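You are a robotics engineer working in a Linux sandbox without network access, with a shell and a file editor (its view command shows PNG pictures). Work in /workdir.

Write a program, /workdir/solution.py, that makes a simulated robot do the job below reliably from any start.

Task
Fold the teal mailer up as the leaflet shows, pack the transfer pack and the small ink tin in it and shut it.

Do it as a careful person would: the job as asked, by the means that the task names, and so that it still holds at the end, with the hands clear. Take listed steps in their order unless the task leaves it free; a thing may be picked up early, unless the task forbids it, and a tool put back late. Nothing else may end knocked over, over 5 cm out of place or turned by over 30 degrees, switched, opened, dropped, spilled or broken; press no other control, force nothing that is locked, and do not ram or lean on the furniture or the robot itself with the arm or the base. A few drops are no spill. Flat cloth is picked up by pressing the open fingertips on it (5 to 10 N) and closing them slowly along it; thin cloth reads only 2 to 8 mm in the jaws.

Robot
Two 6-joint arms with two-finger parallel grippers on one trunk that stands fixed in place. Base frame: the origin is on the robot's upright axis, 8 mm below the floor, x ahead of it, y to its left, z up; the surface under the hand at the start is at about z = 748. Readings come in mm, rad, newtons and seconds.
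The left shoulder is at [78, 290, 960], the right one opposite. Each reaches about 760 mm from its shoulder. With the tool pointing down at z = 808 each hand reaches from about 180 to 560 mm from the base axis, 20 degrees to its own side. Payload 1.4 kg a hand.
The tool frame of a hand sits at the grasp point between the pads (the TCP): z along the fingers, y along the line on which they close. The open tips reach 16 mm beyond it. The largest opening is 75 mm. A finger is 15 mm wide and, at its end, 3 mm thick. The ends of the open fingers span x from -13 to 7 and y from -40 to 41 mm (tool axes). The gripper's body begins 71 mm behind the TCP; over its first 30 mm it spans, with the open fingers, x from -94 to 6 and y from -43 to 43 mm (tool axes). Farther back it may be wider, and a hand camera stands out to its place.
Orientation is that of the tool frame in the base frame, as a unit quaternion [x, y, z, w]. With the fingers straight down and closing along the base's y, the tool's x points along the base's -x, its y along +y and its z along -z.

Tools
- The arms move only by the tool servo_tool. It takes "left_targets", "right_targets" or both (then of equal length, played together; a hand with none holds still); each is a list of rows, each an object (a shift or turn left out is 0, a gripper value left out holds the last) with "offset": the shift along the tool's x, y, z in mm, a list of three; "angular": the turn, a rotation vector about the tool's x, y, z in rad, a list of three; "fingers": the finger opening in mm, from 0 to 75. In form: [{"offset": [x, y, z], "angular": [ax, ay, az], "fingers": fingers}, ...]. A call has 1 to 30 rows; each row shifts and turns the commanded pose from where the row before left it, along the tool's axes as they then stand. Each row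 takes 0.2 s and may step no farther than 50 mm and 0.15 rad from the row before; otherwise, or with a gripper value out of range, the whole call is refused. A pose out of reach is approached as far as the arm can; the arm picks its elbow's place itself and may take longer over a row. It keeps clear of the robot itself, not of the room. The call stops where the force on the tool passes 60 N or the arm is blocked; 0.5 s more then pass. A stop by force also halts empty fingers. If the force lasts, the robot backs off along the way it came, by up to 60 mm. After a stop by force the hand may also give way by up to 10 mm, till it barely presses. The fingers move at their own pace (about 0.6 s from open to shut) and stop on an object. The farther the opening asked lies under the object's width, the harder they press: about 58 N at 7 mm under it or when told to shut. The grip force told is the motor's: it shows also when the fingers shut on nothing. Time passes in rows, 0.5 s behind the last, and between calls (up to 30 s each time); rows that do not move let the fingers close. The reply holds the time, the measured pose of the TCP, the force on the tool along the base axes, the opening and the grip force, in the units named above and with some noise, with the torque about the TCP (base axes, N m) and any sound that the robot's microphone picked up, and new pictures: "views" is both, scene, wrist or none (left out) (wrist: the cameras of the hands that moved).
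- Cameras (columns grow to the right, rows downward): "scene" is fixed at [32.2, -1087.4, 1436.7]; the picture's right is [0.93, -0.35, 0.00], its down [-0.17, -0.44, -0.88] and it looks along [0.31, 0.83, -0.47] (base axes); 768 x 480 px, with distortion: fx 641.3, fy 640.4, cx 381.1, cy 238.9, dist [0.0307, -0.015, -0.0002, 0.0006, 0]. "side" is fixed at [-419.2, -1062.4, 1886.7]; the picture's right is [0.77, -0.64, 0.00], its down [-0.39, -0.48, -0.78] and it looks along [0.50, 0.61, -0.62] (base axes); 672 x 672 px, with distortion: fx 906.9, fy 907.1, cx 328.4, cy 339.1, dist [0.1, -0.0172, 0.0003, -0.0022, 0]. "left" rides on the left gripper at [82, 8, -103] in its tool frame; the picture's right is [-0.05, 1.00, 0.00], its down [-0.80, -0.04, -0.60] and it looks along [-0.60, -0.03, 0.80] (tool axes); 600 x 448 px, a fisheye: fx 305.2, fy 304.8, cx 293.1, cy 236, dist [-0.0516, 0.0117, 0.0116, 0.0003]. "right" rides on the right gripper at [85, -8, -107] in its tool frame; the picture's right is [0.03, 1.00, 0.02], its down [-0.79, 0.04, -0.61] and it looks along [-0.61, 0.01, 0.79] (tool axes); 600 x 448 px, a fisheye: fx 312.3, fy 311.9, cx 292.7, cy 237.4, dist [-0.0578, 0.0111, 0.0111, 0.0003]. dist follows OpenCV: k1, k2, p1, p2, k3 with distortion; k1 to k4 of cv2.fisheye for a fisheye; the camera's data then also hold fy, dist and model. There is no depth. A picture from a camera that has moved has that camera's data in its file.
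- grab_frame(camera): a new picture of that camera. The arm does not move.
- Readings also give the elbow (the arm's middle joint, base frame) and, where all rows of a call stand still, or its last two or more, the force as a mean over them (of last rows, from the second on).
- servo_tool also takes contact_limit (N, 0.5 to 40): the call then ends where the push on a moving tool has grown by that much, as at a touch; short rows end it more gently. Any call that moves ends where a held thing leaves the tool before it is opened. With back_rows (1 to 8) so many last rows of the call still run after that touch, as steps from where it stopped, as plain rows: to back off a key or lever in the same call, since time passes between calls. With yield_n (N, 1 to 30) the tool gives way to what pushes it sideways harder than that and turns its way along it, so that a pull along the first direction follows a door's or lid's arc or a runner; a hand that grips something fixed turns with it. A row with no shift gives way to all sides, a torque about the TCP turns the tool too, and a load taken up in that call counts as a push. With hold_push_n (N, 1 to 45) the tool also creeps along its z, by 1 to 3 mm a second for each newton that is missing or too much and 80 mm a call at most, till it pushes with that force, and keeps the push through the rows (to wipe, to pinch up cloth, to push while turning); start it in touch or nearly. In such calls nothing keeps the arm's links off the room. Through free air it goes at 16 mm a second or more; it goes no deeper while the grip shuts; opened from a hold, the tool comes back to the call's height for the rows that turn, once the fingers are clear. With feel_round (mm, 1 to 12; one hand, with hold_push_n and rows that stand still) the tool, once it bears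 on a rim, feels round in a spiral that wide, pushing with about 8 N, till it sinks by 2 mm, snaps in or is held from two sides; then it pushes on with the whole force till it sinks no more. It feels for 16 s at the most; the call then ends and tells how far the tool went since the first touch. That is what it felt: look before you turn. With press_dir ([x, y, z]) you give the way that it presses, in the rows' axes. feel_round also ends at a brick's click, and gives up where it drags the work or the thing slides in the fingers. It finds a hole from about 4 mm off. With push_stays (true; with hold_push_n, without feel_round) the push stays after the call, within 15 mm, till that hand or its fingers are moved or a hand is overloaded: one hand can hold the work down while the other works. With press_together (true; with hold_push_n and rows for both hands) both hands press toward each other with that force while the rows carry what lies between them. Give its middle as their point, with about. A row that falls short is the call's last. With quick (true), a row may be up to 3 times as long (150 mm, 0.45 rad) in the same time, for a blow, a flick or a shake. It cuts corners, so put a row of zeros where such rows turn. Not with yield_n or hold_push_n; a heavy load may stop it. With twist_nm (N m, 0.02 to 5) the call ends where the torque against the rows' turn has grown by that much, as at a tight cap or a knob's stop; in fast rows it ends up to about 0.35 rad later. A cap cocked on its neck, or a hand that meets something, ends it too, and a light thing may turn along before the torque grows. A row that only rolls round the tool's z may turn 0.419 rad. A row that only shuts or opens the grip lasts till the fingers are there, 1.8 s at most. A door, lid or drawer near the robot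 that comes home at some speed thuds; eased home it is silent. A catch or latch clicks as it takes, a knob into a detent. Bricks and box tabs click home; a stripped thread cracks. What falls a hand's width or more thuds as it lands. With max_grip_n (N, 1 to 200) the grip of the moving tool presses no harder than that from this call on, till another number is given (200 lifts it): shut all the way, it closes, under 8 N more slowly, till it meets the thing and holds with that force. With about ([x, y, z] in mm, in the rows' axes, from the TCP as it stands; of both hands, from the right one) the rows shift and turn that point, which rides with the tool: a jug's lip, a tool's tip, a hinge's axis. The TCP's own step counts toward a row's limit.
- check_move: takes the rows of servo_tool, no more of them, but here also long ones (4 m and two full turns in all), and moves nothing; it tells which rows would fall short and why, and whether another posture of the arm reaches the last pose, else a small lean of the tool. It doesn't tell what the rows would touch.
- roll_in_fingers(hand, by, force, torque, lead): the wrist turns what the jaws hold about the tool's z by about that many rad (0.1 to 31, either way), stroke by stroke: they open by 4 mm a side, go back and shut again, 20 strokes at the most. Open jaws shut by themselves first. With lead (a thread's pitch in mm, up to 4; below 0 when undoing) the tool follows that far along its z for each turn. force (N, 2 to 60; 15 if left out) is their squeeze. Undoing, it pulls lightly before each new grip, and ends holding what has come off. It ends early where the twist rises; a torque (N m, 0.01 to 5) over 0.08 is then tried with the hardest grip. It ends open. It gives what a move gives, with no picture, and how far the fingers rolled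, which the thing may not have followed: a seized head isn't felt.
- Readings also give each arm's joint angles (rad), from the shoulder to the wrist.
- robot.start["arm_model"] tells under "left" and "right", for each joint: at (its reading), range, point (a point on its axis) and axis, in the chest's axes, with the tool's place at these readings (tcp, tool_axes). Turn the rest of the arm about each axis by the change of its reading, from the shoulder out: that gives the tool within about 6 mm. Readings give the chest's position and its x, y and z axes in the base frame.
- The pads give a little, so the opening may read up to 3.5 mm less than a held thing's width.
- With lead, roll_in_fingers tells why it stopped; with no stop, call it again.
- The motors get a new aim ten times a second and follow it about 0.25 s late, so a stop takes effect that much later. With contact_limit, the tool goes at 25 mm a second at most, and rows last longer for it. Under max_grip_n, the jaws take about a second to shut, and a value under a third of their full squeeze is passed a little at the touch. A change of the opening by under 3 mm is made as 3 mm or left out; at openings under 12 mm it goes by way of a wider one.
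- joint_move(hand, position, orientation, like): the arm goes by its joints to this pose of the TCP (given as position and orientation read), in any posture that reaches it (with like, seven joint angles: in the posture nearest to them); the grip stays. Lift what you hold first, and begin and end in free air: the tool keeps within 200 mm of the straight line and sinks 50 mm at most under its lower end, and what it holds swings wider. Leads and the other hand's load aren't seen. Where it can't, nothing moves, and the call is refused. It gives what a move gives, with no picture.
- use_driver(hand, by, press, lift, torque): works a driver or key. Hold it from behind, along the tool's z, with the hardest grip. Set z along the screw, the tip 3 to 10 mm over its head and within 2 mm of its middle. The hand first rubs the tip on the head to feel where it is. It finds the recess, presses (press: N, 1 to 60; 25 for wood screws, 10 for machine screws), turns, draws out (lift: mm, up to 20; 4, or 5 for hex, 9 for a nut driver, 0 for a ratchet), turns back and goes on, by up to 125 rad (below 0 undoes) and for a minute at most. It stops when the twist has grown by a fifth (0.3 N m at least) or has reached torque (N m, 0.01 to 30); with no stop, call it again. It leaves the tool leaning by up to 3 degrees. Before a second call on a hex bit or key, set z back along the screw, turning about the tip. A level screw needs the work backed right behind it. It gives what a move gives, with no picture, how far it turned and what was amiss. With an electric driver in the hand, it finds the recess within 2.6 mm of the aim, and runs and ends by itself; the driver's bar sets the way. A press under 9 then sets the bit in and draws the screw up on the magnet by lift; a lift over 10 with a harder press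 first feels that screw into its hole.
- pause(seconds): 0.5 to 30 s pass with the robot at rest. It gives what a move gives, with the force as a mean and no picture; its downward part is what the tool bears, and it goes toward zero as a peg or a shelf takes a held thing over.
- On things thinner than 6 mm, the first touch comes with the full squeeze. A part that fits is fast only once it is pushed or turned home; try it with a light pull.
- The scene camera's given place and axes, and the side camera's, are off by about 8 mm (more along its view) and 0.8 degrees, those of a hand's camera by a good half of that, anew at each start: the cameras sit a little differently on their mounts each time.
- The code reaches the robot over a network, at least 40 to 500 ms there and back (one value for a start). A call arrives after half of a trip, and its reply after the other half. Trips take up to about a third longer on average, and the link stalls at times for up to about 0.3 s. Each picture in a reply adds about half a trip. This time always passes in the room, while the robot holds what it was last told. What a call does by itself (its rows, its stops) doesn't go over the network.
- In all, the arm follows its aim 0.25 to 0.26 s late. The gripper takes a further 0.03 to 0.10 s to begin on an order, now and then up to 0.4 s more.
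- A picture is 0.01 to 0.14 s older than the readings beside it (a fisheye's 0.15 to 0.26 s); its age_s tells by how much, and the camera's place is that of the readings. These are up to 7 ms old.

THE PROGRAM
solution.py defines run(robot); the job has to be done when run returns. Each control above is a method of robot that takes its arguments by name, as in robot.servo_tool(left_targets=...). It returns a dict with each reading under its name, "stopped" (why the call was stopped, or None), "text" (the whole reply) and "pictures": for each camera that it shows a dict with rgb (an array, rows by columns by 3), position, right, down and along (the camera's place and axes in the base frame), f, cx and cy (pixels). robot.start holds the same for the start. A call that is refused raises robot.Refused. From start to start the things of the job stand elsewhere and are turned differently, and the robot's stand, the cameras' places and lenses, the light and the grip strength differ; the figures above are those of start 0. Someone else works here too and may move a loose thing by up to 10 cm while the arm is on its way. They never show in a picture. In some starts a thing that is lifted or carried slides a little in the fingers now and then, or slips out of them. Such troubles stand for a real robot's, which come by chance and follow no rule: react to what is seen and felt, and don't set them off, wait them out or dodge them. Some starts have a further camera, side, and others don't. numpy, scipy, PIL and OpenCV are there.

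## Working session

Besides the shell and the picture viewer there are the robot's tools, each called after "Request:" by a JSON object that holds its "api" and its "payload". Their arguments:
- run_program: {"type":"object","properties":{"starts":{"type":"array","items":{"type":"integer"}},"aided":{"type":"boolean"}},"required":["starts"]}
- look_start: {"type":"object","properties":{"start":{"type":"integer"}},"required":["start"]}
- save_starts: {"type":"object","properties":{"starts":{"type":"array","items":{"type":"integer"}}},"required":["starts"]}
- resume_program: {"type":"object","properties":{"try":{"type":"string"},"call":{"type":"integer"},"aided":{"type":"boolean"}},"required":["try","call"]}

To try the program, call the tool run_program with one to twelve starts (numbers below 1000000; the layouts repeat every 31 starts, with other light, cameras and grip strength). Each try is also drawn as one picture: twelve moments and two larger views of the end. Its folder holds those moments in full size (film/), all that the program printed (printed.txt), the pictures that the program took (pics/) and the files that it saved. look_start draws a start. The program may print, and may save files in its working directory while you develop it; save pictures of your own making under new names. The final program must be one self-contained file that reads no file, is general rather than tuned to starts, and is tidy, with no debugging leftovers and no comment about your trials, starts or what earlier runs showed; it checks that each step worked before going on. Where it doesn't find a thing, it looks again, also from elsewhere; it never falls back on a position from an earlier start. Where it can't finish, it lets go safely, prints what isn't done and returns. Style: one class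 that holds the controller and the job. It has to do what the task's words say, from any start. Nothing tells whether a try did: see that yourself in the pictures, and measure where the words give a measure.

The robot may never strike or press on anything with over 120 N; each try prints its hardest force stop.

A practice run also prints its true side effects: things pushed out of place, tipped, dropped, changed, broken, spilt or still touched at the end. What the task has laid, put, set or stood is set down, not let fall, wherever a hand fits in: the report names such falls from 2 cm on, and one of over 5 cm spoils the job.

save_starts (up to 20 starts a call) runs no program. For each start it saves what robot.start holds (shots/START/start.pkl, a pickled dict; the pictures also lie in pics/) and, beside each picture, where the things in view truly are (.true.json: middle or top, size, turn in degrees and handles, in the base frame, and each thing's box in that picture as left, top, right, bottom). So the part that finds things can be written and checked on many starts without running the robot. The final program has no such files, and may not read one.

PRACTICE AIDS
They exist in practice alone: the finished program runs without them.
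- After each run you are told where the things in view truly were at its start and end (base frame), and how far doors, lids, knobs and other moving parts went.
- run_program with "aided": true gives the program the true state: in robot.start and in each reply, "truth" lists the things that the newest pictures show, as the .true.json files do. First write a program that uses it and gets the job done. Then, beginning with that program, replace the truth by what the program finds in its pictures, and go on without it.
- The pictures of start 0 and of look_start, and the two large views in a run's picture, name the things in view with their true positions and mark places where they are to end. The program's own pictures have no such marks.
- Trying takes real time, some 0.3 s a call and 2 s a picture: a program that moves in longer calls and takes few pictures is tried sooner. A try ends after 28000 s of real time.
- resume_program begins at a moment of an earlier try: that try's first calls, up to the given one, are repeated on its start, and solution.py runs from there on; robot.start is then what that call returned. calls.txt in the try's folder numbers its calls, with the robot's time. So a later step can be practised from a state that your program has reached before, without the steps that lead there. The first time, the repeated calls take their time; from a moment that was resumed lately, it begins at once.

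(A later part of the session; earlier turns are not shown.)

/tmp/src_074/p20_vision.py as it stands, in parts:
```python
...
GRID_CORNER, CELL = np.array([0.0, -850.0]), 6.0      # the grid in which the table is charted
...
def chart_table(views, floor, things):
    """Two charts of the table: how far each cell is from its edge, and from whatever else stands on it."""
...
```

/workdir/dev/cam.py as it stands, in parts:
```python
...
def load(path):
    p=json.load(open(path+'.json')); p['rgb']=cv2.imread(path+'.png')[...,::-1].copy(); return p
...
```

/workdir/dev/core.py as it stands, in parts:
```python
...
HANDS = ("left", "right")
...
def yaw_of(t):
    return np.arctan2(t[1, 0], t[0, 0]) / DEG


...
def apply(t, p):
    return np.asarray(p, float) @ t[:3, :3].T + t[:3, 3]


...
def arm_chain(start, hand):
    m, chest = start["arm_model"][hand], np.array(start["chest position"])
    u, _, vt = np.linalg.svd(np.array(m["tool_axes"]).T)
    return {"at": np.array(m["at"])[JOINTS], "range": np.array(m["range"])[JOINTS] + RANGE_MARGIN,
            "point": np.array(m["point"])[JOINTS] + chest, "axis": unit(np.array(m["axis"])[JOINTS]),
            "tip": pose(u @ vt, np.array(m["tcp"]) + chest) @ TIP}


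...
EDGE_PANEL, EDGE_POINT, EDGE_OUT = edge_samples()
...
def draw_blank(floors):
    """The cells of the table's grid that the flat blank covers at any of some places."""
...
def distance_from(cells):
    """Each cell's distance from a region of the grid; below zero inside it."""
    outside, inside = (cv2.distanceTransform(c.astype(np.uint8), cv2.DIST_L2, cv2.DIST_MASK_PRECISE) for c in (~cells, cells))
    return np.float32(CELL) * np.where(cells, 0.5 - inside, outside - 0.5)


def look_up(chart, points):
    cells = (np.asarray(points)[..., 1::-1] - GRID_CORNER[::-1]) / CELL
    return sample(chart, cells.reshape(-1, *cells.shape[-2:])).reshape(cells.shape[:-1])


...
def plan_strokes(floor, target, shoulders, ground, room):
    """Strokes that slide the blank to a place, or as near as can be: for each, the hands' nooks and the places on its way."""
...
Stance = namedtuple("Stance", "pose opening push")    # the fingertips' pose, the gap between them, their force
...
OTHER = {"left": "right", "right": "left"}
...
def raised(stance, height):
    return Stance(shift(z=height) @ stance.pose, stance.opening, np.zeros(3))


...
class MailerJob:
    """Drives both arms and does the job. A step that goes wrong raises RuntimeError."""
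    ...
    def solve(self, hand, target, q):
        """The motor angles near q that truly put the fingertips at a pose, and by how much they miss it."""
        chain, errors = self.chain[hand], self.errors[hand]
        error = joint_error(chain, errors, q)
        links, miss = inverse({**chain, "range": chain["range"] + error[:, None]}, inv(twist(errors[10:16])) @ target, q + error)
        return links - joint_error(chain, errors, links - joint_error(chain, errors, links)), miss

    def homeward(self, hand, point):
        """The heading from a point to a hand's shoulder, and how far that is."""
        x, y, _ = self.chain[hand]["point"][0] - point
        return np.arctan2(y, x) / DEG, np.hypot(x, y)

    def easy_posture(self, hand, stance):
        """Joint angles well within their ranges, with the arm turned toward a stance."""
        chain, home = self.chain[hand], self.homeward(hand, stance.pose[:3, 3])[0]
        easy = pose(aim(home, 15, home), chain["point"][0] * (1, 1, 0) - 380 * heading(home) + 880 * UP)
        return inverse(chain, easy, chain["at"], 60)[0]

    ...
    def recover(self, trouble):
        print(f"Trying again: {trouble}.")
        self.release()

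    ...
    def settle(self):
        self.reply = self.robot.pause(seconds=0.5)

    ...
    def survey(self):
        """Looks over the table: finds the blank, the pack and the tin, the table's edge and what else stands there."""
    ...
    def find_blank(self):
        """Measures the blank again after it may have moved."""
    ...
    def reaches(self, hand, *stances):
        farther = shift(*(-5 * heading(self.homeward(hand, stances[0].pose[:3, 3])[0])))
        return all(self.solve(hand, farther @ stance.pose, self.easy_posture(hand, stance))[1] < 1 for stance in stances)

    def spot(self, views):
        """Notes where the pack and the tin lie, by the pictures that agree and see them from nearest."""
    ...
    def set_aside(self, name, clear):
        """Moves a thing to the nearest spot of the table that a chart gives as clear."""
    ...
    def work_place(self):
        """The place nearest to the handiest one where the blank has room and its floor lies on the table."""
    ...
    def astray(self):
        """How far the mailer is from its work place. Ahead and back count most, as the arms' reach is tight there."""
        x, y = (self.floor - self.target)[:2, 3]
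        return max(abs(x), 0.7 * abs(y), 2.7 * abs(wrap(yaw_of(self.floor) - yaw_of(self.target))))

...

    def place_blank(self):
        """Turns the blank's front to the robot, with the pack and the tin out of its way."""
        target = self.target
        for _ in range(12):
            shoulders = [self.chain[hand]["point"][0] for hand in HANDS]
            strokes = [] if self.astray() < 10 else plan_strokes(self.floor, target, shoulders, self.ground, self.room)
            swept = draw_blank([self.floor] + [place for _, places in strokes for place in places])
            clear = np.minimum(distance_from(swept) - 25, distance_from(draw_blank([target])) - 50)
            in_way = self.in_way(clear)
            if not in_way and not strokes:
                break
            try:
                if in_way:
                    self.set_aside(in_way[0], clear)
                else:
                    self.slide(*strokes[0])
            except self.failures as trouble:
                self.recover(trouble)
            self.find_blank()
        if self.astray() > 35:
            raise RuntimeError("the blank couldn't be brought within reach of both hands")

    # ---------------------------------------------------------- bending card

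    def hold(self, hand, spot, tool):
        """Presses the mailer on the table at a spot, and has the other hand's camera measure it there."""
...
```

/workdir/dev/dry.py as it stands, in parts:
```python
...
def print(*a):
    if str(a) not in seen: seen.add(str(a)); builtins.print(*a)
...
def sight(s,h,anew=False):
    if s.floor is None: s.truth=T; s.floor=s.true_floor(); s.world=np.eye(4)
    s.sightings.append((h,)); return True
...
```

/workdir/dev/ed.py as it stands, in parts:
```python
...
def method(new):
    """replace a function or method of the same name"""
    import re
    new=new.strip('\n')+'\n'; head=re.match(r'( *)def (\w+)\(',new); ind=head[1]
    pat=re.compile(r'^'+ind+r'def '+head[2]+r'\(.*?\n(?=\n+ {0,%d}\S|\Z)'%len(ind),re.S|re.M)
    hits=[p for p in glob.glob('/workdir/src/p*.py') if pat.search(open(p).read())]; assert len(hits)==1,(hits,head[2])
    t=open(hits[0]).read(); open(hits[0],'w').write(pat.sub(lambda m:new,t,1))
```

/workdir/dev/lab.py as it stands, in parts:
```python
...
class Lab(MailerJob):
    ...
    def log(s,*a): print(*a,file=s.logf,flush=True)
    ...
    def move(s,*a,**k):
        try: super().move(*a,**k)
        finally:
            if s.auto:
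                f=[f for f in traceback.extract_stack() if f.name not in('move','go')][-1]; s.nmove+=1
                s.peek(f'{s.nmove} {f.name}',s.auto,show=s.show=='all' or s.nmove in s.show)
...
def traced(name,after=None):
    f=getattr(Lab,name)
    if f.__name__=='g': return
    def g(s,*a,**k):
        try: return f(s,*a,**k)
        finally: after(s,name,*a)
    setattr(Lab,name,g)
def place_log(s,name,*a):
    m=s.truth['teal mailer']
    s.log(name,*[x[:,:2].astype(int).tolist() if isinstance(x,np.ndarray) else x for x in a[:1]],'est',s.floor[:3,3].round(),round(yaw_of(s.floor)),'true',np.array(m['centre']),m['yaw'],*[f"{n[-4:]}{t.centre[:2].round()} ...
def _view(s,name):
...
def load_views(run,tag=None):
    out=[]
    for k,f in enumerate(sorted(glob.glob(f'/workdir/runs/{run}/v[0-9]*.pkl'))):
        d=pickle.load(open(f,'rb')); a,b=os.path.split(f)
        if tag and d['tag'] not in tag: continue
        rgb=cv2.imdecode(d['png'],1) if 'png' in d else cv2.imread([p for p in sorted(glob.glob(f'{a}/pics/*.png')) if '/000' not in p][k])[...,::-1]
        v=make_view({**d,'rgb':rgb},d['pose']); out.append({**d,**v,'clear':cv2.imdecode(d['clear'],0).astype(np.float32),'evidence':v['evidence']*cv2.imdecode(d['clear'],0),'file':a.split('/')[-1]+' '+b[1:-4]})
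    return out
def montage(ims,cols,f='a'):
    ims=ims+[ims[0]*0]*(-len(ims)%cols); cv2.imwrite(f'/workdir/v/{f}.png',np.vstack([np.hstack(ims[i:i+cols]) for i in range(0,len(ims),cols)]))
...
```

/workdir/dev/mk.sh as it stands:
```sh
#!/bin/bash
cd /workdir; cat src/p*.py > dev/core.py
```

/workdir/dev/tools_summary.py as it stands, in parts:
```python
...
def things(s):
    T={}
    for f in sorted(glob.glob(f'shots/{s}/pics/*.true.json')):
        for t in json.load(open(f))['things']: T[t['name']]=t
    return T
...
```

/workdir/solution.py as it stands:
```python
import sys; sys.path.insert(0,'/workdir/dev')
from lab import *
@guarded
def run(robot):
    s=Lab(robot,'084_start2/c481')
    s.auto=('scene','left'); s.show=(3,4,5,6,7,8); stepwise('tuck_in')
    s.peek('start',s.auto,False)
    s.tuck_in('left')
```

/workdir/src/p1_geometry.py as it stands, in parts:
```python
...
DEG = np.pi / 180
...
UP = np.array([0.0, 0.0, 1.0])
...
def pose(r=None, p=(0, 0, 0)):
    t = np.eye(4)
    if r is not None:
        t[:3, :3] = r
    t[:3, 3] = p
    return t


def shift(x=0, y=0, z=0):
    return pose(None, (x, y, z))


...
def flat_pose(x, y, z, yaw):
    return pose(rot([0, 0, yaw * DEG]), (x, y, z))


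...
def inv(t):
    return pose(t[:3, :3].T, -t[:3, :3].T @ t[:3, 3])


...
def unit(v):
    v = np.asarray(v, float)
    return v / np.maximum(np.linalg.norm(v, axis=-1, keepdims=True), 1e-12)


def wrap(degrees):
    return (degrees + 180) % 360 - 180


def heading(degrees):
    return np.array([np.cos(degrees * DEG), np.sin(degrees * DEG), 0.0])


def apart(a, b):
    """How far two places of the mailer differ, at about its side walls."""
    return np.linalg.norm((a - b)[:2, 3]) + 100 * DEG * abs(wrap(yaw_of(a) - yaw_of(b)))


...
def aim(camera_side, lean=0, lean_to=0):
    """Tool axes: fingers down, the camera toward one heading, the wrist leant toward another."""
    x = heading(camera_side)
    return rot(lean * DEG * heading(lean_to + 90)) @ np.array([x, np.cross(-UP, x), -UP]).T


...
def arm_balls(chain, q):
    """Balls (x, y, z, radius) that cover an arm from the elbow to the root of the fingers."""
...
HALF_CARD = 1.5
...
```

View /workdir/runs/084_start20/film.png

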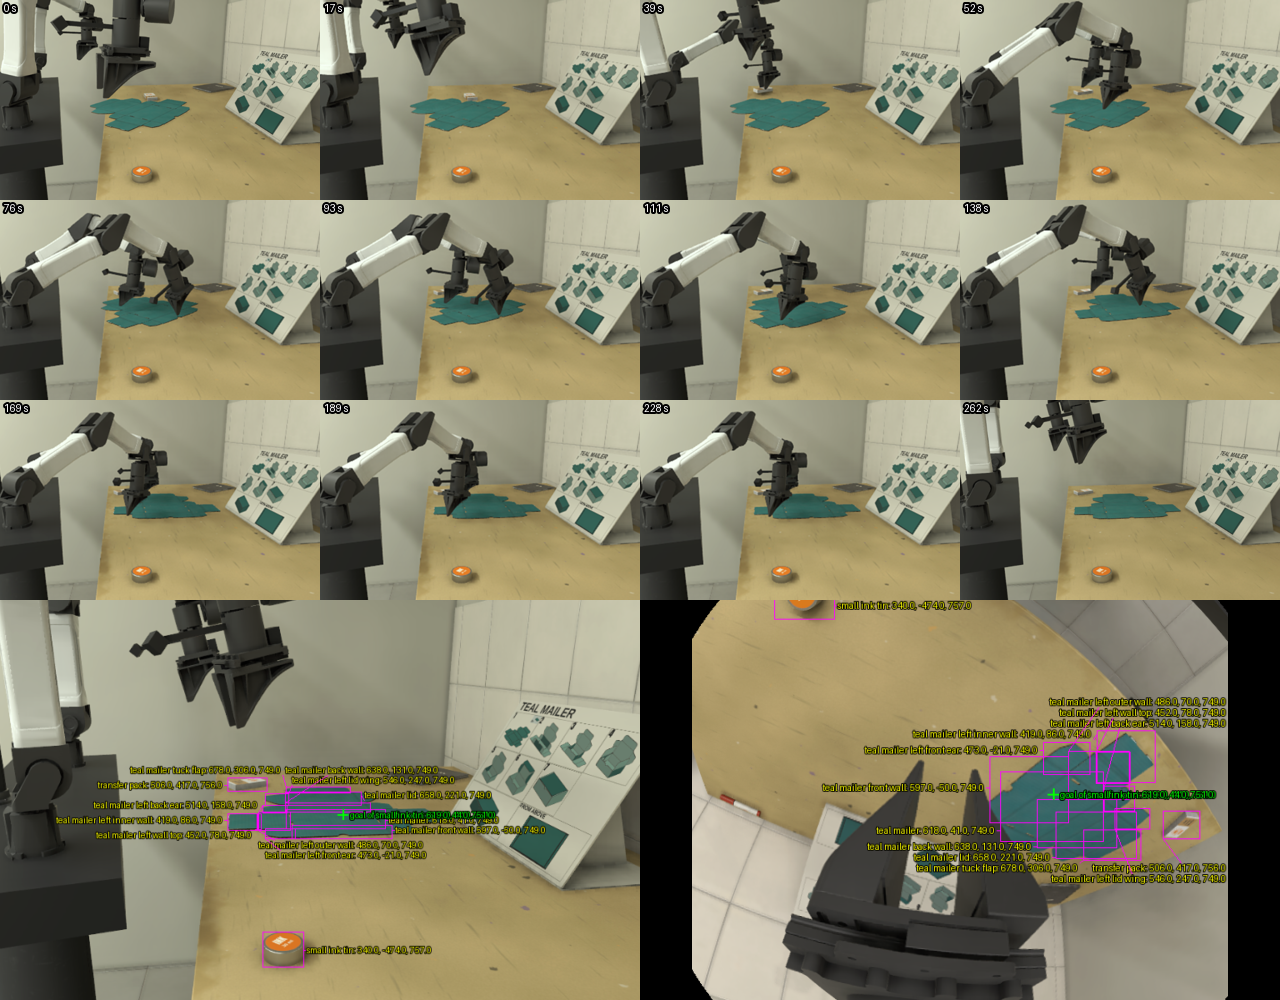

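```bash
cd /workdir && grep -n "def chart_table" -A32 src/p20_vision.py; cat > dev/t9.py <<'E'
import sys; sys.path.insert(0,'/workdir/dev')
from lab import *
V=load_views(sys.argv[1]); S=[v for v in V if v['tag']=='survey']; L=[v for v in V if v['tag']=='slide' and v['hand']=='left']
F=L[0]['floor']; T=L[0]['truth']
s=MailerJob.__new__(MailerJob); s.floor=F; s.things={}
st=pickle.load(open('/workdir/shots/8/start.pkl','rb')); s.chain={h:arm_chain(st,h) for h in HANDS}; s.spot(S)
s.ground,s.room=chart_table(S,F,s.things.values()); s.target=s.work_place(); print(s.target[:2,3],yaw_of(s.target))
pickle.dump((F,s.target,s.ground,s.room),open('/workdir/dev/chart%s.pkl'%sys.argv[1].split('start')[1],'wb'))
sh=[s.chain[h]['point'][0] for h in HANDS]; ims=[]
for v in L[:8]:
    P=plan_strokes(v['floor'],s.target,sh,s.ground,s.room)
    print([(n[:,:2].astype(int).tolist(),p[-1][:2,3].astype(int).tolist(),round(yaw_of(p[-1]))) for n,p in P])
    im=cv2.resize(np.dstack([(s.ground>0)*120+(s.ground>22)*60,(s.room>0)*120+(s.room>45)*60,(s.room>0)*120]).astype(np.uint8),None,fx=3,fy=3)
    px=lambda p:tuple(int(a) for a in ((p[:2]-GRID_CORNER)/2)[::-1])
    if P:
        for pl,c in((P[0][1][0],(0,0,0)),(P[0][1][-1],(255,255,255))):
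            for p in apply(pl,EDGE_POINT): cv2.circle(im,px(p),1,c,-1)
        for pl in P[0][1]:
            for p in apply(pl,P[0][0][:,:3]): cv2.circle(im,px(p),3,(0,0,255),-1)
    ims.append(im[50:480,200:650])
montage(ims,4)
E
python3 dev/t9.py 084_start20
```

```text
283:def chart_table(views, floor, things):
284-    """Two charts of the table: how far each cell is from its edge, and from whatever else stands on it."""
285-    grid = table_grid(floor[2, 3] - HALF_CARD, CELL)
286-    votes = np.zeros(grid.shape[:2])
287-    for view in views:
288-        uv, steep = project(view, grid), unit(view["pose"][:3, 3] - grid)[..., 2]
289-        bare = sample(np.linalg.norm(off_table_colour(view, grid[0, 0, 2]), axis=2).astype(np.float32), uv) < 1.05
290-        votes += np.where(bare, 1.0, -0.7) * (sample(view["clear"], uv) > 0.99) * steep ** 2
291-    bare = cv2.morphologyEx((votes > 0).astype(np.uint8), cv2.MORPH_CLOSE, disc(5))
292-    loose = distance_from(draw_blank([floor])) < 14
293-    for thing in things:
294-        loose |= np.linalg.norm(grid - thing.centre, axis=2) < thing.length / 2 + 35
295-    labels = cv2.connectedComponents(cv2.morphologyEx(bare | loose, cv2.MORPH_OPEN, disc(9)))[1]
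296-    free = labels == np.median(labels[loose])
297-    top = cv2.fillConvexPoly(np.zeros_like(bare), cv2.convexHull(cv2.findNonZero(bare * (free & ~loose))), 1) > 0
298-    behind_edge = distance_from(~np.maximum.accumulate(top, axis=0)) > 70
299-    return distance_from(~top), distance_from(behind_edge & ~free)
[394.   0.] -90.0
[([[-114, 128], [0, -118]], [473, -18], -29), ([[-163, 67], [163, -67]], [394, 0], -90)]
[([[-114, 128], [0, -118]], [475, -17], -33), ([[-163, 67], [163, -67]], [394, 0], -90)]
[([[-114, 128], [0, -118]], [482, -9], -40), ([[-163, 67], [163, -67]], [394, 0], -90)]
[([[95, 244], [-163, -67]], [489, -54], 6), ([[-114, 128], [0, -118]], [478, -37], -47), ([[-163, 67], [163, -67]], [394, 0], -90)]
[([[-114, 128], [0, -118]], [444, -38], -46), ([[-163, 67], [163, -67]], [394, 0], -90)]
[([[-114, 128], [0, -118]], [439, -31], -54), ([[-163, 67], [163, -67]], [394, 0], -90)]
[([[-114, 128], [0, -118]], [439, -32], -54), ([[-163, 67], [163, -67]], [394, 0], -90)]
[([[-114, 128], [0, -118]], [440, -33], -53), ([[-163, 67], [163, -67]], [394, 0], -90)]
```

View /workdir/v/a.png

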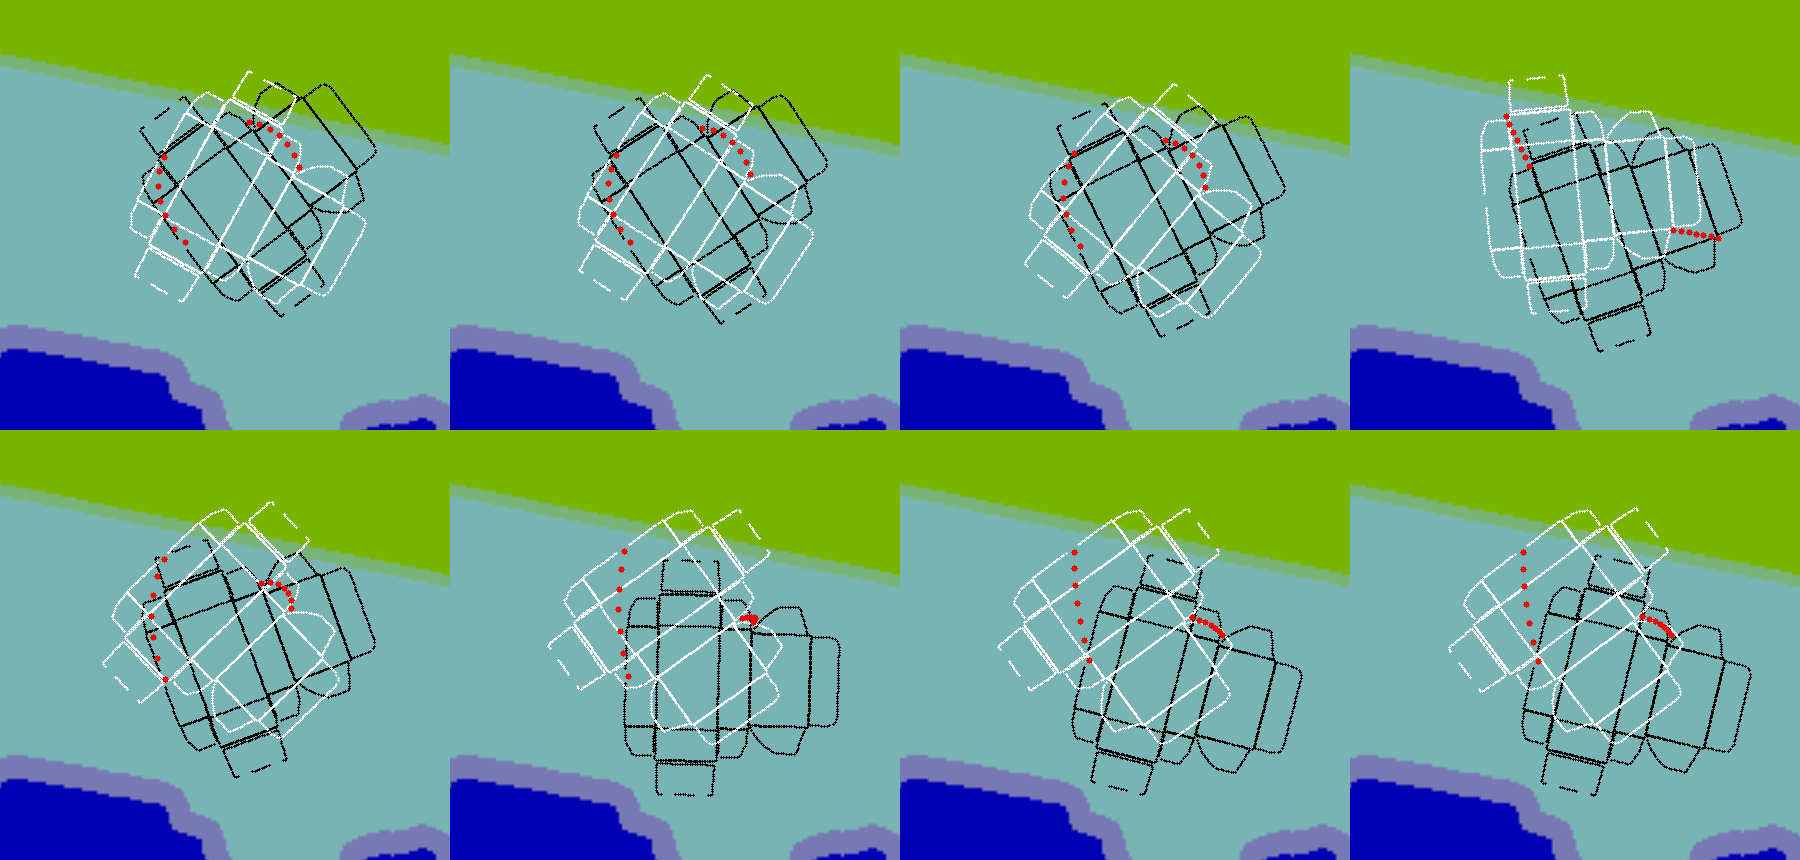

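```bash
cd /workdir && cat > src/p22_strokes.py <<'E'


# ------------------------------------------------------------------ sliding the flat blank

MIDDLE = shift(y=55)                                  # of the smallest circle round the blank
RIM = EDGE_POINT[np.linalg.norm(EDGE_POINT - MIDDLE[:3, 3], axis=1) > 190][::4]
# Where a fingertip can sit, the heading of its way out, and the spread of pushes that it takes without sliding:
# in the blank's inside corners, at its straight edges, and on top of it.
SEATS = np.array([(s * x, y, z * HALF_CARD, 90 - s * (90 - out), spread) for s in (1, -1) for x, y, z, out, spread in (
    (114, 128, -1, 20, 53), (163, 67, -1, 45, 33), (163, -67, -1, -45, 33), (95, 244, -1, 36, 24),
    (200, 62, -1, 90, 0), (200, -62, -1, -90, 0), (162, -88, -1, 0, 0), (152, 199, -1, 0, 0), (80, -129, -1, -90, 0),
    (135, 0, 1, 0, 0), (40, 0, 1, 0, 0), (50, -92, 1, 0, 0), (50, 93, 1, 0, 0), (50, 200, 1, 0, 0))])
SPANS = SEATS[:, None, :3] - SEATS[:, :3]
WAYS_OUT = np.array([heading(out) for out in SEATS[:, 3]])[:, None]
FACING = ((unit(SPANS) * WAYS_OUT).sum(2) > np.cos(SEATS[:, 4:] * DEG))
CAGES = FACING & FACING.T                             # two fingertips in such a pair of seats carry the blank along
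# [a, b]: how squarely a fingertip in seat a turns the blank to the left about one in seat b
LEVERS = np.cross(WAYS_OUT, unit(SPANS))[..., 2] * (SEATS[:, 2:3] < 0) * (np.linalg.norm(SPANS, axis=2) > 175)


def carried(points, states):
    """Where points of the blank get to with its middle at some places (x, y, yaw)."""
    turn = np.exp(1j * DEG * states[..., 2:])
    xy = states[..., :1] + 1j * states[..., 1:2] + turn * ((points - MIDDLE[:3, 3]) @ (1, 1j, 0))
    return np.stack([xy.real, xy.imag], -1)


def strokes_from(state, goal):
    """Ways on which the blank can go on, carried or turned about a pinned point; and for each, the pairs of seats that do it."""
    rest = np.clip((goal - state)[2], -66, 66)
    ends = [np.r_[state[:2] + share * (goal - state)[:2] + (aside, 0), state[2] + turn]
            for share in (0, 0.5, 1) for aside in (-60, 0, 40) for turn in np.linspace(0, rest, 4)]
    ways, pairs = list(np.linspace(state, ends, 7, axis=1)), [CAGES] * len(ends)
    for pin in np.flatnonzero(SEATS[:, 2] > 0):
        for turn in (-55, -35, -18, 18, 35, 55, rest):
            way = np.linspace(state, state + (0, 0, turn), 7)
            way[:, :2] += carried(SEATS[pin, :3], state) - carried(SEATS[pin, :3], way)[:, 0]
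            pushes = (LEVERS * np.sign(turn) > 0.72) & (np.arange(len(SEATS)) == pin)
            ways.append(way)
            pairs.append(pushes | pushes.T)
    return np.array(ways), np.array(pairs)


def plan_strokes(floor, target, shoulders, ground, room, barred):
    """Strokes that slide the blank to a place, or as near as can be: for each, the hands' seats and the places on its way."""
    def margins(ways):
        tips, spare = carried(SEATS[:, :3], ways), []
        free = np.min([tips[..., 0] - 195, look_up(ground, tips) - 22, look_up(room, tips) - 45], 0)
        for shoulder in shoulders:
            reach = np.linalg.norm(tips - shoulder[:2], axis=3)
            outward = np.gradient(reach, axis=1) > 1    # a leaning fingertip jams when pushed outward
            spare.append(np.min([np.where(outward, np.minimum(480 - reach, 15), 580 - reach), reach - 185, free], 0).min(1))
        gap = (tips[:, :, :, None, 1] - tips[:, :, None, :, 1]).min(1) - 110
        return np.minimum(gap, np.minimum(spare[0][:, :, None], spare[1][:, None]))

    start = np.r_[(floor @ MIDDLE)[:2, 3], yaw_of(target) + wrap(yaw_of(floor) - yaw_of(target))]
    goal = np.r_[(target @ MIDDLE)[:2, 3], yaw_of(target)]
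    least = min(8, *(look_up(room, apply(place, RIM)).min() - 4 for place in (floor, target)))
    beam = best = [(np.inf, start, 0, [])]
    for _ in range(5):
        options = []
        for _, state, effort, strokes in beam:
            ways, pairs = strokes_from(state, goal)
            fits = (look_up(room, carried(RIM, ways)).min((1, 2)) > least) & (look_up(ground, ways).min(1) > 50)
            for way, spare in zip(ways[fits], np.where(pairs & ~barred, margins(ways), 0)[fits]):
                if spare.max() > 0:
                    left, more = np.linalg.norm((way[-1] - goal) * (1, 1, 4)), effort + 0.2 * max(0, 30 - spare.max())
                    options.append((left, way[-1], more, strokes + [(divmod(spare.argmax(), len(SEATS)), way)]))
        options = {tuple(o[1] // (25, 25, 7)): o for o in sorted(options, key=lambda o: -o[0] - o[2])}
        beam = sorted(options.values(), key=lambda o: o[0] + o[2])[:25]
        if beam and beam[0][0] < best[0][0] - 8:
            best = beam
        if best[0][0] < 8:
            break
    return [(pair, [flat_pose(x, y, floor[2, 3], yaw) @ inv(MIDDLE) for x, y, yaw in way]) for pair, way in best[0][3]]
E
python3 - <<'E'
import sys; sys.path.insert(0,'/workdir/dev'); from ed import *
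method('''
    def slide(self, pair, places):
        """Slides the blank through some places with both hands' fingertips in two of its seats."""
        def at(hand, place, out=0, push=(0, 0, 0)):
            seat = seats[hand]
            if seat[2] > 0:
                out, push = 0, 1.8 * push[2] * UP
            point = apply(place, seat[:3] + out * heading(seat[3]))
            home, reach = self.homeward(hand, point)
            return Stance(pose(aim(home, np.interp(reach, (380, 465, 490, 570), (-10, 0, 8, 30)), home), point), 0, np.array(push))

        def along(hand):
            tips = np.array([[at(h, place).pose[:3, 3] for place in places] for h in (hand, OTHER[hand])])
            pushes = 2.4 * unit(np.gradient(tips[0], axis=0)) + 0.8 * unit(tips[1] - tips[0]) - 2 * UP
            return [at(hand, place, 0, push) for place, push in zip(places, pushes)]

        seats = dict(zip(HANDS, SEATS[list(pair)]))
        self.move({hand: [raised(at(hand, places[0], 16), 65)] for hand in HANDS})
        self.settle()
        for hand in HANDS:
            self.sight(hand)
        if apart(self.floor, places[0]) > 25:
            return
        first, last = self.floor, places[-1]
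        inward = {hand: -2 * UP - 3 * first[:3, :3] @ heading(seat[3]) for hand, seat in seats.items()}
        self.move({hand: [raised(at(hand, first, 16), 15)] for hand in HANDS})
        self.move({hand: [at(hand, first, 12), at(hand, first, 12, -2 * UP), at(hand, first, 0, inward[hand]), *along(hand),
                          along(hand)[-1], at(hand, last), raised(at(hand, last, 5), 25)] for hand in HANDS}, 14)
        self.floor = last
''')
method('''
    def place_blank(self):
        """Turns the blank's front to the robot, with the pack and the tin out of its way."""
        shoulders, barred = [self.chain[hand]["point"][0] for hand in HANDS], np.zeros_like(CAGES)
        for _ in range(14):
            strokes = [] if self.astray() < 10 else plan_strokes(self.floor, self.target, shoulders, self.ground, self.room, barred)
            swept = draw_blank([self.floor] + [place for _, places in strokes for place in places])
            clear = np.minimum(distance_from(swept) - 25, distance_from(draw_blank([self.target])) - 50)
            in_way, before = self.in_way(clear), self.floor
            if not in_way and not strokes:
                break
            try:
                if in_way:
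                    self.set_aside(in_way[0], clear)
                else:
                    self.slide(*strokes[0])
            except self.failures as trouble:
                self.recover(trouble)
            meant = self.floor
            self.find_blank()
            if not in_way and apart(self.floor, before) < max(4, apart(self.floor, meant) - 20):
                barred[strokes[0][0]] = True
        if self.astray() > 35:
            raise RuntimeError("the blank couldn't be brought within reach of both hands")
''')
sub("*[x[:,:2].astype(int).tolist() if isinstance(x,np.ndarray) else x for x in a[:1]]","*[SEATS[list(x),:3].astype(int).tolist() if isinstance(x,tuple) else x for x in a[:1]]")
E
grep -n "def apart" -A4 src/p1_geometry.py; grep -n "def unit" -A3 src/p1_geometry.py
sed -i 's/sh,s.ground,s.room)/sh,s.ground,s.room,CAGES\&False); P=[(SEATS[list(n)],p) for n,p in P]/' dev/t9.py; time python3 dev/t9.py 084_start20
cat > dev/place.py <<'E'
import sys; sys.path.insert(0,'/workdir/dev')
from lab import *
@guarded
def run(robot):
    traced('slide',place_log); traced('set_aside',place_log)
    s=Lab(robot); s.survey(); s.place_blank(); place_log(s,'end'); s.log(s.target[:2,3],yaw_of(s.target))
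E
cp dev/place.py solution.py; time python3 dev/dry.py all 2>&1 | grep -v card | tail -40
```

```text
86:def apart(a, b):
87-    """How far two places of the mailer differ, at about its side walls."""
88-    return np.linalg.norm((a - b)[:2, 3]) + 100 * DEG * abs(wrap(yaw_of(a) - yaw_of(b)))
89-
90-
73:def unit(v):
74-    v = np.asarray(v, float)
75-    return v / np.maximum(np.linalg.norm(v, axis=-1, keepdims=True), 1e-12)
76-
[394.   0.] -90.0
[([[40, 0], [-200, -62]], [507, 25], 19), ([[-114, 128], [-50, -92]], [538, 15], 1), ([[-152, 199], [-135, 0]], [515, -62], -34), ([[-163, 67], [163, -67]], [394, 0], -90)]
[([[-114, 128], [-50, -92]], [554, 7], 15), ([[50, 93], [-200, -62]], [523, 20], -3), ([[-152, 199], [-135, 0]], [495, -55], -38), ([[-163, 67], [163, -67]], [394, 0], -90)]
[([[50, 93], [-200, -62]], [507, 22], 8), ([[-95, 244], [-135, 0]], [494, -57], -27), ([[-163, 67], [163, -67]], [394, 0], -90)]
[([[50, 93], [-200, -62]], [533, 35], 1), ([[-152, 199], [-135, 0]], [510, -42], -34), ([[-163, 67], [163, -67]], [394, 0], -90)]
[([[50, 93], [-200, -62]], [526, 1], 2), ([[-152, 199], [-135, 0]], [504, -76], -33), ([[-163, 67], [163, -67]], [394, 0], -90)]
[([[-152, 199], [-135, 0]], [588, -15], -20), ([[-200, 62], [50, -92]], [556, -25], -2), ([[50, 200], [-200, 62]], [680, -21], 33), ([[95, 244], [-163, -67]], [478, -54], -11), ([[50, 93], [162, -88]], [443, 55], -77)]
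[([[-50, 93], [-162, -88]], [620, 56], 4), ([[-152, 199], [-135, 0]], [616, 14], -14)]
[([[-50, 93], [-162, -88]], [621, 54], 5), ([[-152, 199], [-135, 0]], [618, 12], -13)]
0 place_blank>slide:1258 arms 3 wrist wrist
place_blank>slide:1266 arms 2 wrist wrist
place_blank>slide:1267 arms -5 wrist wrist
1 2 3 4 5 6 7 8 9 place_blank>slide:1258 arms 6 body wrist
place_blank>slide:1266 arms 6 body wrist
place_blank>slide:1267 arms -35 wrist wrist
place_blank>find_blank>look_out:1031 arms 22 wrist body
10 11 12 13 14 15 16 17 18 19 20 place_blank>slide:1258 arms 10 wrist wrist true
place_blank>slide:1266 arms 9 wrist wrist
place_blank>slide:1267 arms -1 wrist wrist
21 22 23 24 25 26 27 28 29 30 dry done
real	0m4.638s
user	0m4.441s
sys	0m0.357s

real	0m46.377s
user	0m46.472s
sys	0m0.155s
```

```bash
cd /workdir && grep -n "def arm_balls" -A16 src/p1_geometry.py; python3 - <<'E'
import sys; sys.path.insert(0,'/workdir/dev')
from lab import *
class R: start=pickle.load(open('/workdir/shots/8/start.pkl','rb')); Refused=ValueError
s=MailerJob(R)
for lean in (-10,0,8,15,22,30,36,42):
    for r in range(400,700,5):
        p=s.chain['right']['point'][0]*(1,1,0)+r*heading(30)+735*UP
        st=Stance(pose(aim(210,lean,210),p),0,np.zeros(3))
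        if not s.reaches('right',st): break
        if s.reaches('right',raised(st,65)): r2=r
        q=s.solve('right',st.pose,s.easy_posture('right',st))[0]; B=arm_balls(s.chain['right'],q)
    print(lean,r,r2,(B[:,2]-B[:,3]).min()-735,B[7]-np.r_[p,0])
E
```

```text
168:def arm_balls(chain, q):
169-    """Balls (x, y, z, radius) that cover an arm from the elbow to the root of the fingers."""
170-    t, p, a = forward(chain, q)
171-    body = [(x, y, -96, 24) for x in (-10, -44, -78) for y in (-28, 28)]
172-    body += [(-44, 0, -130, 33), (-44, 0, -165, 33), (-44, 0, -195, 35), (15, 0, -130, 12), (50, 0, -130, 12)]
173-    body = np.array(body + [(93, 0, -130, 24)], float)
174-    links = [(*(p[3] + s * (p[2] - p[3])), 40) for s in np.linspace(0, 1, 7)] + [(*p[4], 42)]
175-    return np.r_[links, np.c_[apply(t, body[:, :3]), body[:, 3]]]
176-
177-
178-def meets_trunk(chain, q):
179-    """Whether the robot would turn an aim down for being too near the shelf on its own trunk."""
180-    balls = arm_balls(chain, q)
181-    return (balls[:, [0, 2]] - balls[:, 3:] < (158, 843)).all(1).any()
182-
183-
184-# ------------------------------------------------------------------ the mailer
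-10 440 425 68.04408574300317 [ 95.9  55.4 176.6  42. ]
0 485 470 82.30939492644438 [ 69.4  40.1 194.6  42. ]
8 520 505 83.56762510782323 [ 46.7  27.  205.1  42. ]
15 550 535 83.19865138941032 [ 26.1  15.1 211.1  42. ]
22 580 570 70.5913134678475 [  5.    2.9 214.3  42. ]
30 620 605 52.130771704102244 [-19.3 -11.1 214.4  42. ]
36 645 635 37.36587558687859 [-37.3 -21.5 211.8  42. ]
42 665 660 21.947568707209257 [-54.8 -31.6 206.8  42. ]
```

```bash
cd /workdir && python3 - <<'E'
import sys; sys.path.insert(0,'/workdir/dev'); from ed import *
sub('''        tips, spare = carried(SEATS[:, :3], ways), []
''','''        tips, spare, wrists = carried(SEATS[:, :3], ways), [], []
''')
sub('''15), 580 - reach), reach - 185, free], 0).min(1))
        gap = (tips[:, :, :, None, 1] - tips[:, :, None, :, 1]).min(1) - 110
''','''15), (625 - reach) / 2), reach - 185, free], 0).min(1))
            wrists.append(tips + unit(tips - shoulder[:2]) * (80 - 3.4 * sliding_lean(reach))[..., None])
        x, y = np.moveaxis(wrists[0][:, ::3, :, None] - wrists[1][:, ::3, None], -1, 0)
        gap = (y + np.minimum(np.abs(x) / 4, 50)).min(1) - 120
''')
sub('''def strokes_from(state, goal):''','''def sliding_lean(reach):
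    """How far a hand on the table leans toward its shoulder, at some distance from it."""
    return np.interp(reach, (380, 465, 490, 570, 625), (-10, 0, 8, 28, 36))


def strokes_from(state, goal):''')
sub("np.interp(reach, (380, 465, 490, 570), (-10, 0, 8, 30))","sliding_lean(reach)")
E
python3 dev/t9.py 084_start20;  cat >> solution.py <<'E'
    print(s.calls,round(s.astray()),end='; ')
E
python3 dev/dry.py all 2>&1 | grep -v card | tail -40
```

```text
[394.   0.] -90.0
[([[95, 244], [-163, -67]], [463, -53], 15), ([[50, 93], [162, -88]], [383, 30], -51), ([[-114, 128], [114, 128]], [399, -24], -64), ([[-163, 67], [163, -67]], [394, 0], -90)]
[([[95, 244], [-163, -67]], [480, -25], 11), ([[-114, 128], [-50, -92]], [532, -62], -24), ([[-163, 67], [163, -67]], [394, 0], -90)]
[([[50, 93], [-200, -62]], [507, 22], 8), ([[-95, 244], [-135, 0]], [494, -57], -27), ([[-163, 67], [163, -67]], [394, 0], -90)]
[([[50, 93], [-200, -62]], [533, 35], 1), ([[-152, 199], [-135, 0]], [510, -42], -34), ([[-163, 67], [163, -67]], [394, 0], -90)]
[([[50, 93], [-200, -62]], [526, 1], 2), ([[-152, 199], [-40, 0]], [519, -21], -33), ([[-163, 67], [163, -67]], [394, 0], -90)]
[([[50, 200], [-200, 62]], [659, 18], 16), ([[95, 244], [-163, -67]], [483, -54], -6), ([[-163, 67], [163, -67]], [476, -17], -72), ([[-114, 128], [163, -67]], [394, 0], -90)]
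[([[-50, 200], [-200, 62]], [653, 53], 4)]
[([[-50, 200], [-200, 62]], [654, 52], 5)]
0 41 0; 1 34 0; 2 28 0; 3 34 0; 4 28 0; 5 28 0; 6 28 0; 7 28 0; 8 28 0; 9 34 0; 10 41 0; 11 40 0; 12 22 0; 13 16 0; 14 34 0; 15 28 0; 16 28 0; 17 29 0; 18 40 0; 19 41 0; 20 41 0; 21 28 0; 22 22 0; 23 29 3; 24 28 0; 25 28 0; 26 28 0; 27 29 0; 28 28 0; 29 28 0; 30 40 0; dry done
```

```bash
cd /workdir && cp dev/place.py solution.py
```

```text
(no output)
```

Request:
{"api": "run_program", "payload": {"starts": [20,0,9], "aided": true}}

```text
start 20: the program ran to its end; ended at 64 s after 42 calls; force stops 0; side effects: none; picture: runs/091_start20/film.png
truly, at the start (base frame, mm): teal mailer middle [537.0, 21.0, 749.0], turned 37.0 degrees; transfer pack middle [614.0, 258.0, 756.0], turned -97.0 degrees; teal mailer inside top [535.0, 24.0, 751.0], turned 37.0 degrees; small ink tin middle [340.0, -474.0, 757.0], turned 35.0 degrees; teal mailer tuck flap middle [372.0, 237.0, 749.0], turned to -0.0 degrees (shut 90.0, open 0.0); teal mailer lid middle [425.0, 168.0, 749.0], turned to -0.0 degrees (shut 90.0, open 0.0); teal mailer right lid wing middle [517.0, 238.0, 749.0], turned to 0.0 degrees (shut 90.0, open 0.0); teal mailer left lid wing middle [333.0, 98.0, 749.0], turned to 0.0 degrees (shut 90.0, open 0.0); teal mailer left inner wall middle [375.0, -103.0, 749.0], turned to 0.0 degrees (shut 90.0, open 0.0)
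truly, at the end (base frame, mm): teal mailer middle [537.0, 21.0, 749.0], turned 37.0 degrees; transfer pack middle [645.0, 254.0, 756.0], turned -97.0 degrees; teal mailer inside top [535.0, 24.0, 751.0], turned 37.0 degrees; small ink tin middle [340.0, -474.0, 757.0], turned 35.0 degrees; teal mailer left lid wing middle [333.0, 98.0, 749.0], turned to 0.0 degrees (shut 90.0, open 0.0); teal mailer left inner wall middle [375.0, -103.0, 749.0], turned to 0.0 degrees (shut 90.0, open 0.0); teal mailer tuck flap middle [372.0, 237.0, 749.0], turned to -0.0 degrees (shut 90.0, open 0.0); teal mailer left wall top middle [402.0, -82.0, 749.0], turned to 0.0 degrees (shut 90.0, open 0.0); teal mailer lid middle [425.0, 168.0, 749.0], turned to -0.0 degrees (shut 90.0, open 0.0); teal mailer left back ear middle [380.0, 17.0, 749.0], turned to 0.0 degrees (shut 90.0, open 0.0); teal mailer left outer wall middle [430.0, -61.0, 749.0], turned to 0.0 degrees (shut 90.0, open 0.0); teal mailer back wall middle [481.0, 95.0, 749.0], turned to -0.0 degrees (shut 90.0, open 0.0); teal mailer left front ear middle [492.0, -129.0, 749.0], turned to -0.0 degrees (shut 90.0, open 0.0); teal mailer right lid wing middle [517.0, 238.0, 749.0], turned to 0.0 degrees (shut 90.0, open 0.0); teal mailer right back ear middle [583.0, 171.0, 749.0], turned to 0.0 degrees (shut 90.0, open 0.0); teal mailer front wall middle [594.0, -53.0, 749.0], turned to 0.0 degrees (shut 90.0, open 0.0)
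truly, parts that move: teal mailer tuck flap turns from 90 (shut) to 0 (open) degrees: -0 at the start, -0 to -0 on the way, -0 at the end; teal mailer lid turns from 90 (shut) to 0 (open) degrees: -0 at the start, -0 to -0 on the way, -0 at the end; teal mailer right lid wing turns from 90 (shut) to 0 (open) degrees: 0 at the start, 0 to 0 on the way, 0 at the end; teal mailer left lid wing turns from 90 (shut) to 0 (open) degrees: 0 at the start, 0 to 0 on the way, 0 at the end; teal mailer left inner wall turns from 90 (shut) to 0 (open) degrees: 0 at the start, 0 to 0 on the way, 0 at the end; teal mailer left back ear turns from 90 (shut) to 0 (open) degrees: 0 at the start, 0 to 0 on the way, 0 at the end; teal mailer back wall turns from 90 (shut) to 0 (open) degrees: -0 at the start, -0 to -0 on the way, -0 at the end; teal mailer left wall top turns from 90 (shut) to 0 (open) degrees: 0 at the start, 0 to 0 on the way, 0 at the end
Trying again: the left hand doesn't hold what it should.
Trying again: the transfer pack is out of reach.
SystemError('too many troubles') RuntimeError('the transfer pack is out of reach') [('run', 6), ('place_blank', 1294), ('_recover', 133)]

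start 0: the program ran to its end; ended at 114 s after 64 calls; force stops 0; side effects: none; picture: runs/091_start0/film.png
truly, at the start (base frame, mm): teal mailer middle [518.0, 23.0, 749.0], turned 156.0 degrees; transfer pack middle [506.0, 321.0, 757.0], turned 151.0 degrees; teal mailer inside top [517.0, 19.0, 751.0], turned 156.0 degrees; small ink tin middle [297.0, -306.0, 757.0], turned -26.0 degrees; teal mailer right inner wall middle [332.0, 105.0, 749.0], turned to 0.0 degrees (shut 90.0, open 0.0); teal mailer right wall top middle [363.0, 91.0, 749.0], turned to 0.0 degrees (shut 90.0, open 0.0); teal mailer right outer wall middle [395.0, 77.0, 749.0], turned to 0.0 degrees (shut 90.0, open 0.0); teal mailer right front ear middle [439.0, 158.0, 749.0], turned to -0.0 degrees (shut 90.0, open 0.0); teal mailer right back ear middle [365.0, -10.0, 749.0], turned to 0.0 degrees (shut 90.0, open 0.0); teal mailer right lid wing middle [338.0, -100.0, 749.0], turned to 0.0 degrees (shut 90.0, open 0.0); teal mailer front wall middle [556.0, 108.0, 749.0], turned to 0.0 degrees (shut 90.0, open 0.0); teal mailer lid middle [444.0, -146.0, 749.0], turned to -0.0 degrees (shut 90.0, open 0.0); teal mailer tuck flap middle [409.0, -226.0, 749.0], turned to -0.0 degrees (shut 90.0, open 0.0); teal mailer back wall middle [481.0, -62.0, 749.0], turned to -0.0 degrees (shut 90.0, open 0.0); teal mailer left lid wing middle [549.0, -193.0, 749.0], turned to 0.0 degrees (shut 90.0, open 0.0); teal mailer left front ear middle [672.0, 55.0, 749.0], turned to -0.0 degrees (shut 90.0, open 0.0)
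truly, at the end (base frame, mm): teal mailer middle [408.0, -8.0, 749.0], turned -92.0 degrees; transfer pack middle [501.0, 350.0, 757.0], turned -172.0 degrees; teal mailer inside top [412.0, -8.0, 751.0], turned -92.0 degrees; small ink tin middle [297.0, -306.0, 757.0], turned -26.0 degrees; teal mailer right front ear middle [312.0, -133.0, 749.0], turned to 0.0 degrees (shut 90.0, open 0.0); teal mailer left front ear middle [320.0, 122.0, 750.0], turned to 1.0 degrees (shut 90.0, open 0.0); teal mailer right outer wall middle [404.0, -143.0, 749.0], turned to -0.0 degrees (shut 90.0, open 0.0); teal mailer right wall top middle [402.0, -178.0, 749.0], turned to 0.2 degrees (shut 90.0, open 0.0); teal mailer front wall middle [315.0, -5.0, 749.0], turned to 0.0 degrees (shut 90.0, open 0.0); teal mailer right inner wall middle [401.0, -212.0, 749.0], turned to -0.0 degrees (shut 90.0, open 0.0); teal mailer left outer wall middle [412.0, 127.0, 749.0], turned to -0.0 degrees (shut 90.0, open 0.0); teal mailer left wall top middle [413.0, 162.0, 749.0], turned to -0.0 degrees (shut 90.0, open 0.0); teal mailer left inner wall middle [414.0, 196.0, 749.0], turned to 0.1 degrees (shut 90.0, open 0.0); teal mailer right back ear middle [495.0, -138.0, 749.0], turned to 0.1 degrees (shut 90.0, open 0.0); teal mailer left back ear middle [504.0, 116.0, 749.0], turned to 0.0 degrees (shut 90.0, open 0.0); teal mailer back wall middle [501.0, -11.0, 749.0], turned to -0.0 degrees (shut 90.0, open 0.0)
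truly, parts that move: teal mailer right inner wall turns from 90 (shut) to 0 (open) degrees: 0 at the start, 0 to 0 on the way, -0 at the end; teal mailer right wall top turns from 90 (shut) to 0 (open) degrees: 0 at the start, 0 to 0.2 on the way, 0.2 at the end; teal mailer right outer wall turns from 90 (shut) to 0 (open) degrees: 0 at the start, 0 to 0 on the way, -0 at the end; teal mailer right front ear turns from 90 (shut) to 0 (open) degrees: -0 at the start, -0 to -0 on the way, 0 at the end; teal mailer right back ear turns from 90 (shut) to 0 (open) degrees: 0 at the start, 0 to 0.2 on the way, 0.1 at the end; teal mailer right lid wing turns from 90 (shut) to 0 (open) degrees: 0 at the start, 0 to 0 on the way, 0 at the end; teal mailer front wall turns from 90 (shut) to 0 (open) degrees: 0 at the start, 0 to 0 on the way, 0 at the end; teal mailer lid turns from 90 (shut) to 0 (open) degrees: -0 at the start, -0 to -0 on the way, -0 at the end

start 9: the program ran to its end; ended at 107 s after 73 calls; force stops 0; side effects: none; picture: runs/091_start9/film.png
truly, at the start (base frame, mm): teal mailer middle [436.0, 75.0, 742.0], turned 167.0 degrees; transfer pack middle [453.0, 284.0, 750.0], turned 33.0 degrees; teal mailer inside top [435.0, 71.0, 744.0], turned 167.0 degrees; small ink tin middle [438.0, -354.0, 749.0], turned -6.0 degrees; teal mailer right lid wing middle [282.0, -80.0, 742.0], turned to 0.0 degrees (shut 90.0, open 0.0); teal mailer tuck flap middle [375.0, -191.0, 742.0], turned to -0.0 degrees (shut 90.0, open 0.0); teal mailer lid middle [395.0, -105.0, 742.0], turned to -0.0 degrees (shut 90.0, open 0.0); teal mailer right back ear middle [291.0, 14.0, 742.0], turned to 0.0 degrees (shut 90.0, open 0.0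); teal mailer back wall middle [415.0, -16.0, 742.0], turned to -0.0 degrees (shut 90.0, open 0.0); teal mailer left lid wing middle [507.0, -132.0, 742.0], turned to 0.0 degrees (shut 90.0, open 0.0); teal mailer right outer wall middle [304.0, 105.0, 742.0], turned to 0.0 degrees (shut 90.0, open 0.0); teal mailer right wall top middle [271.0, 112.0, 742.0], turned to 0.0 degrees (shut 90.0, open 0.0); teal mailer left back ear middle [540.0, -43.0, 742.0], turned to 0.0 degrees (shut 90.0, open 0.0); teal mailer right inner wall middle [237.0, 120.0, 742.0], turned to 0.0 degrees (shut 90.0, open 0.0); teal mailer right front ear middle [332.0, 192.0, 742.0], turned to -0.0 degrees (shut 90.0, open 0.0); teal mailer left outer wall middle [568.0, 44.0, 742.0], turned to 0.0 degrees (shut 90.0, open 0.0)
truly, at the end (base frame, mm): teal mailer middle [387.0, -1.0, 742.0], turned -93.0 degrees; transfer pack middle [456.0, 347.0, 750.0], turned 7.0 degrees; teal mailer inside top [391.0, -1.0, 744.0], turned -93.0 degrees; small ink tin middle [438.0, -354.0, 749.0], turned -6.0 degrees; teal mailer right front ear middle [289.0, -124.0, 742.0], turned to 0.0 degrees (shut 90.0, open 0.0); teal mailer left front ear middle [301.0, 130.0, 743.0], turned to 0.5 degrees (shut 90.0, open 0.0); teal mailer right outer wall middle [381.0, -136.0, 742.0], turned to -0.0 degrees (shut 90.0, open 0.0); teal mailer right wall top middle [379.0, -171.0, 742.0], turned to -0.0 degrees (shut 90.0, open 0.0); teal mailer right inner wall middle [378.0, -205.0, 742.0], turned to 0.1 degrees (shut 90.0, open 0.0); teal mailer left outer wall middle [393.0, 134.0, 742.0], turned to -0.0 degrees (shut 90.0, open 0.0); teal mailer front wall middle [294.0, 3.0, 742.0], turned to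 0.0 degrees (shut 90.0, open 0.0); teal mailer left wall top middle [394.0, 169.0, 742.0], turned to 0.2 degrees (shut 90.0, open 0.0); teal mailer left inner wall middle [396.0, 203.0, 742.0], turned to 0.0 degrees (shut 90.0, open 0.0); teal mailer right back ear middle [473.0, -132.0, 742.0], turned to 0.0 degrees (shut 90.0, open 0.0); teal mailer left back ear middle [484.0, 122.0, 742.0], turned to 0.0 degrees (shut 90.0, open 0.0); teal mailer back wall middle [480.0, -5.0, 742.0], turned to -0.0 degrees (shut 90.0, open 0.0)
truly, parts that move: teal mailer right lid wing turns from 90 (shut) to 0 (open) degrees: 0 at the start, 0 to 0.1 on the way, 0.1 at the end; teal mailer tuck flap turns from 90 (shut) to 0 (open) degrees: -0 at the start, -0 to -0 on the way, 0 at the end; teal mailer lid turns from 90 (shut) to 0 (open) degrees: -0 at the start, -0 to -0 on the way, 0 at the end; teal mailer right back ear turns from 90 (shut) to 0 (open) degrees: 0 at the start, 0 to 0 on the way, 0 at the end; teal mailer back wall turns from 90 (shut) to 0 (open) degrees: -0 at the start, -0 to -0 on the way, -0 at the end; teal mailer left lid wing turns from 90 (shut) to 0 (open) degrees: 0 at the start, 0 to 0.1 on the way, 0.1 at the end; teal mailer right outer wall turns from 90 (shut) to 0 (open) degrees: 0 at the start, 0 to 0 on the way, -0 at the end; teal mailer right wall top turns from 90 (shut) to 0 (open) degrees: 0 at the start, 0 to 0 on the way, -0 at the end
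```

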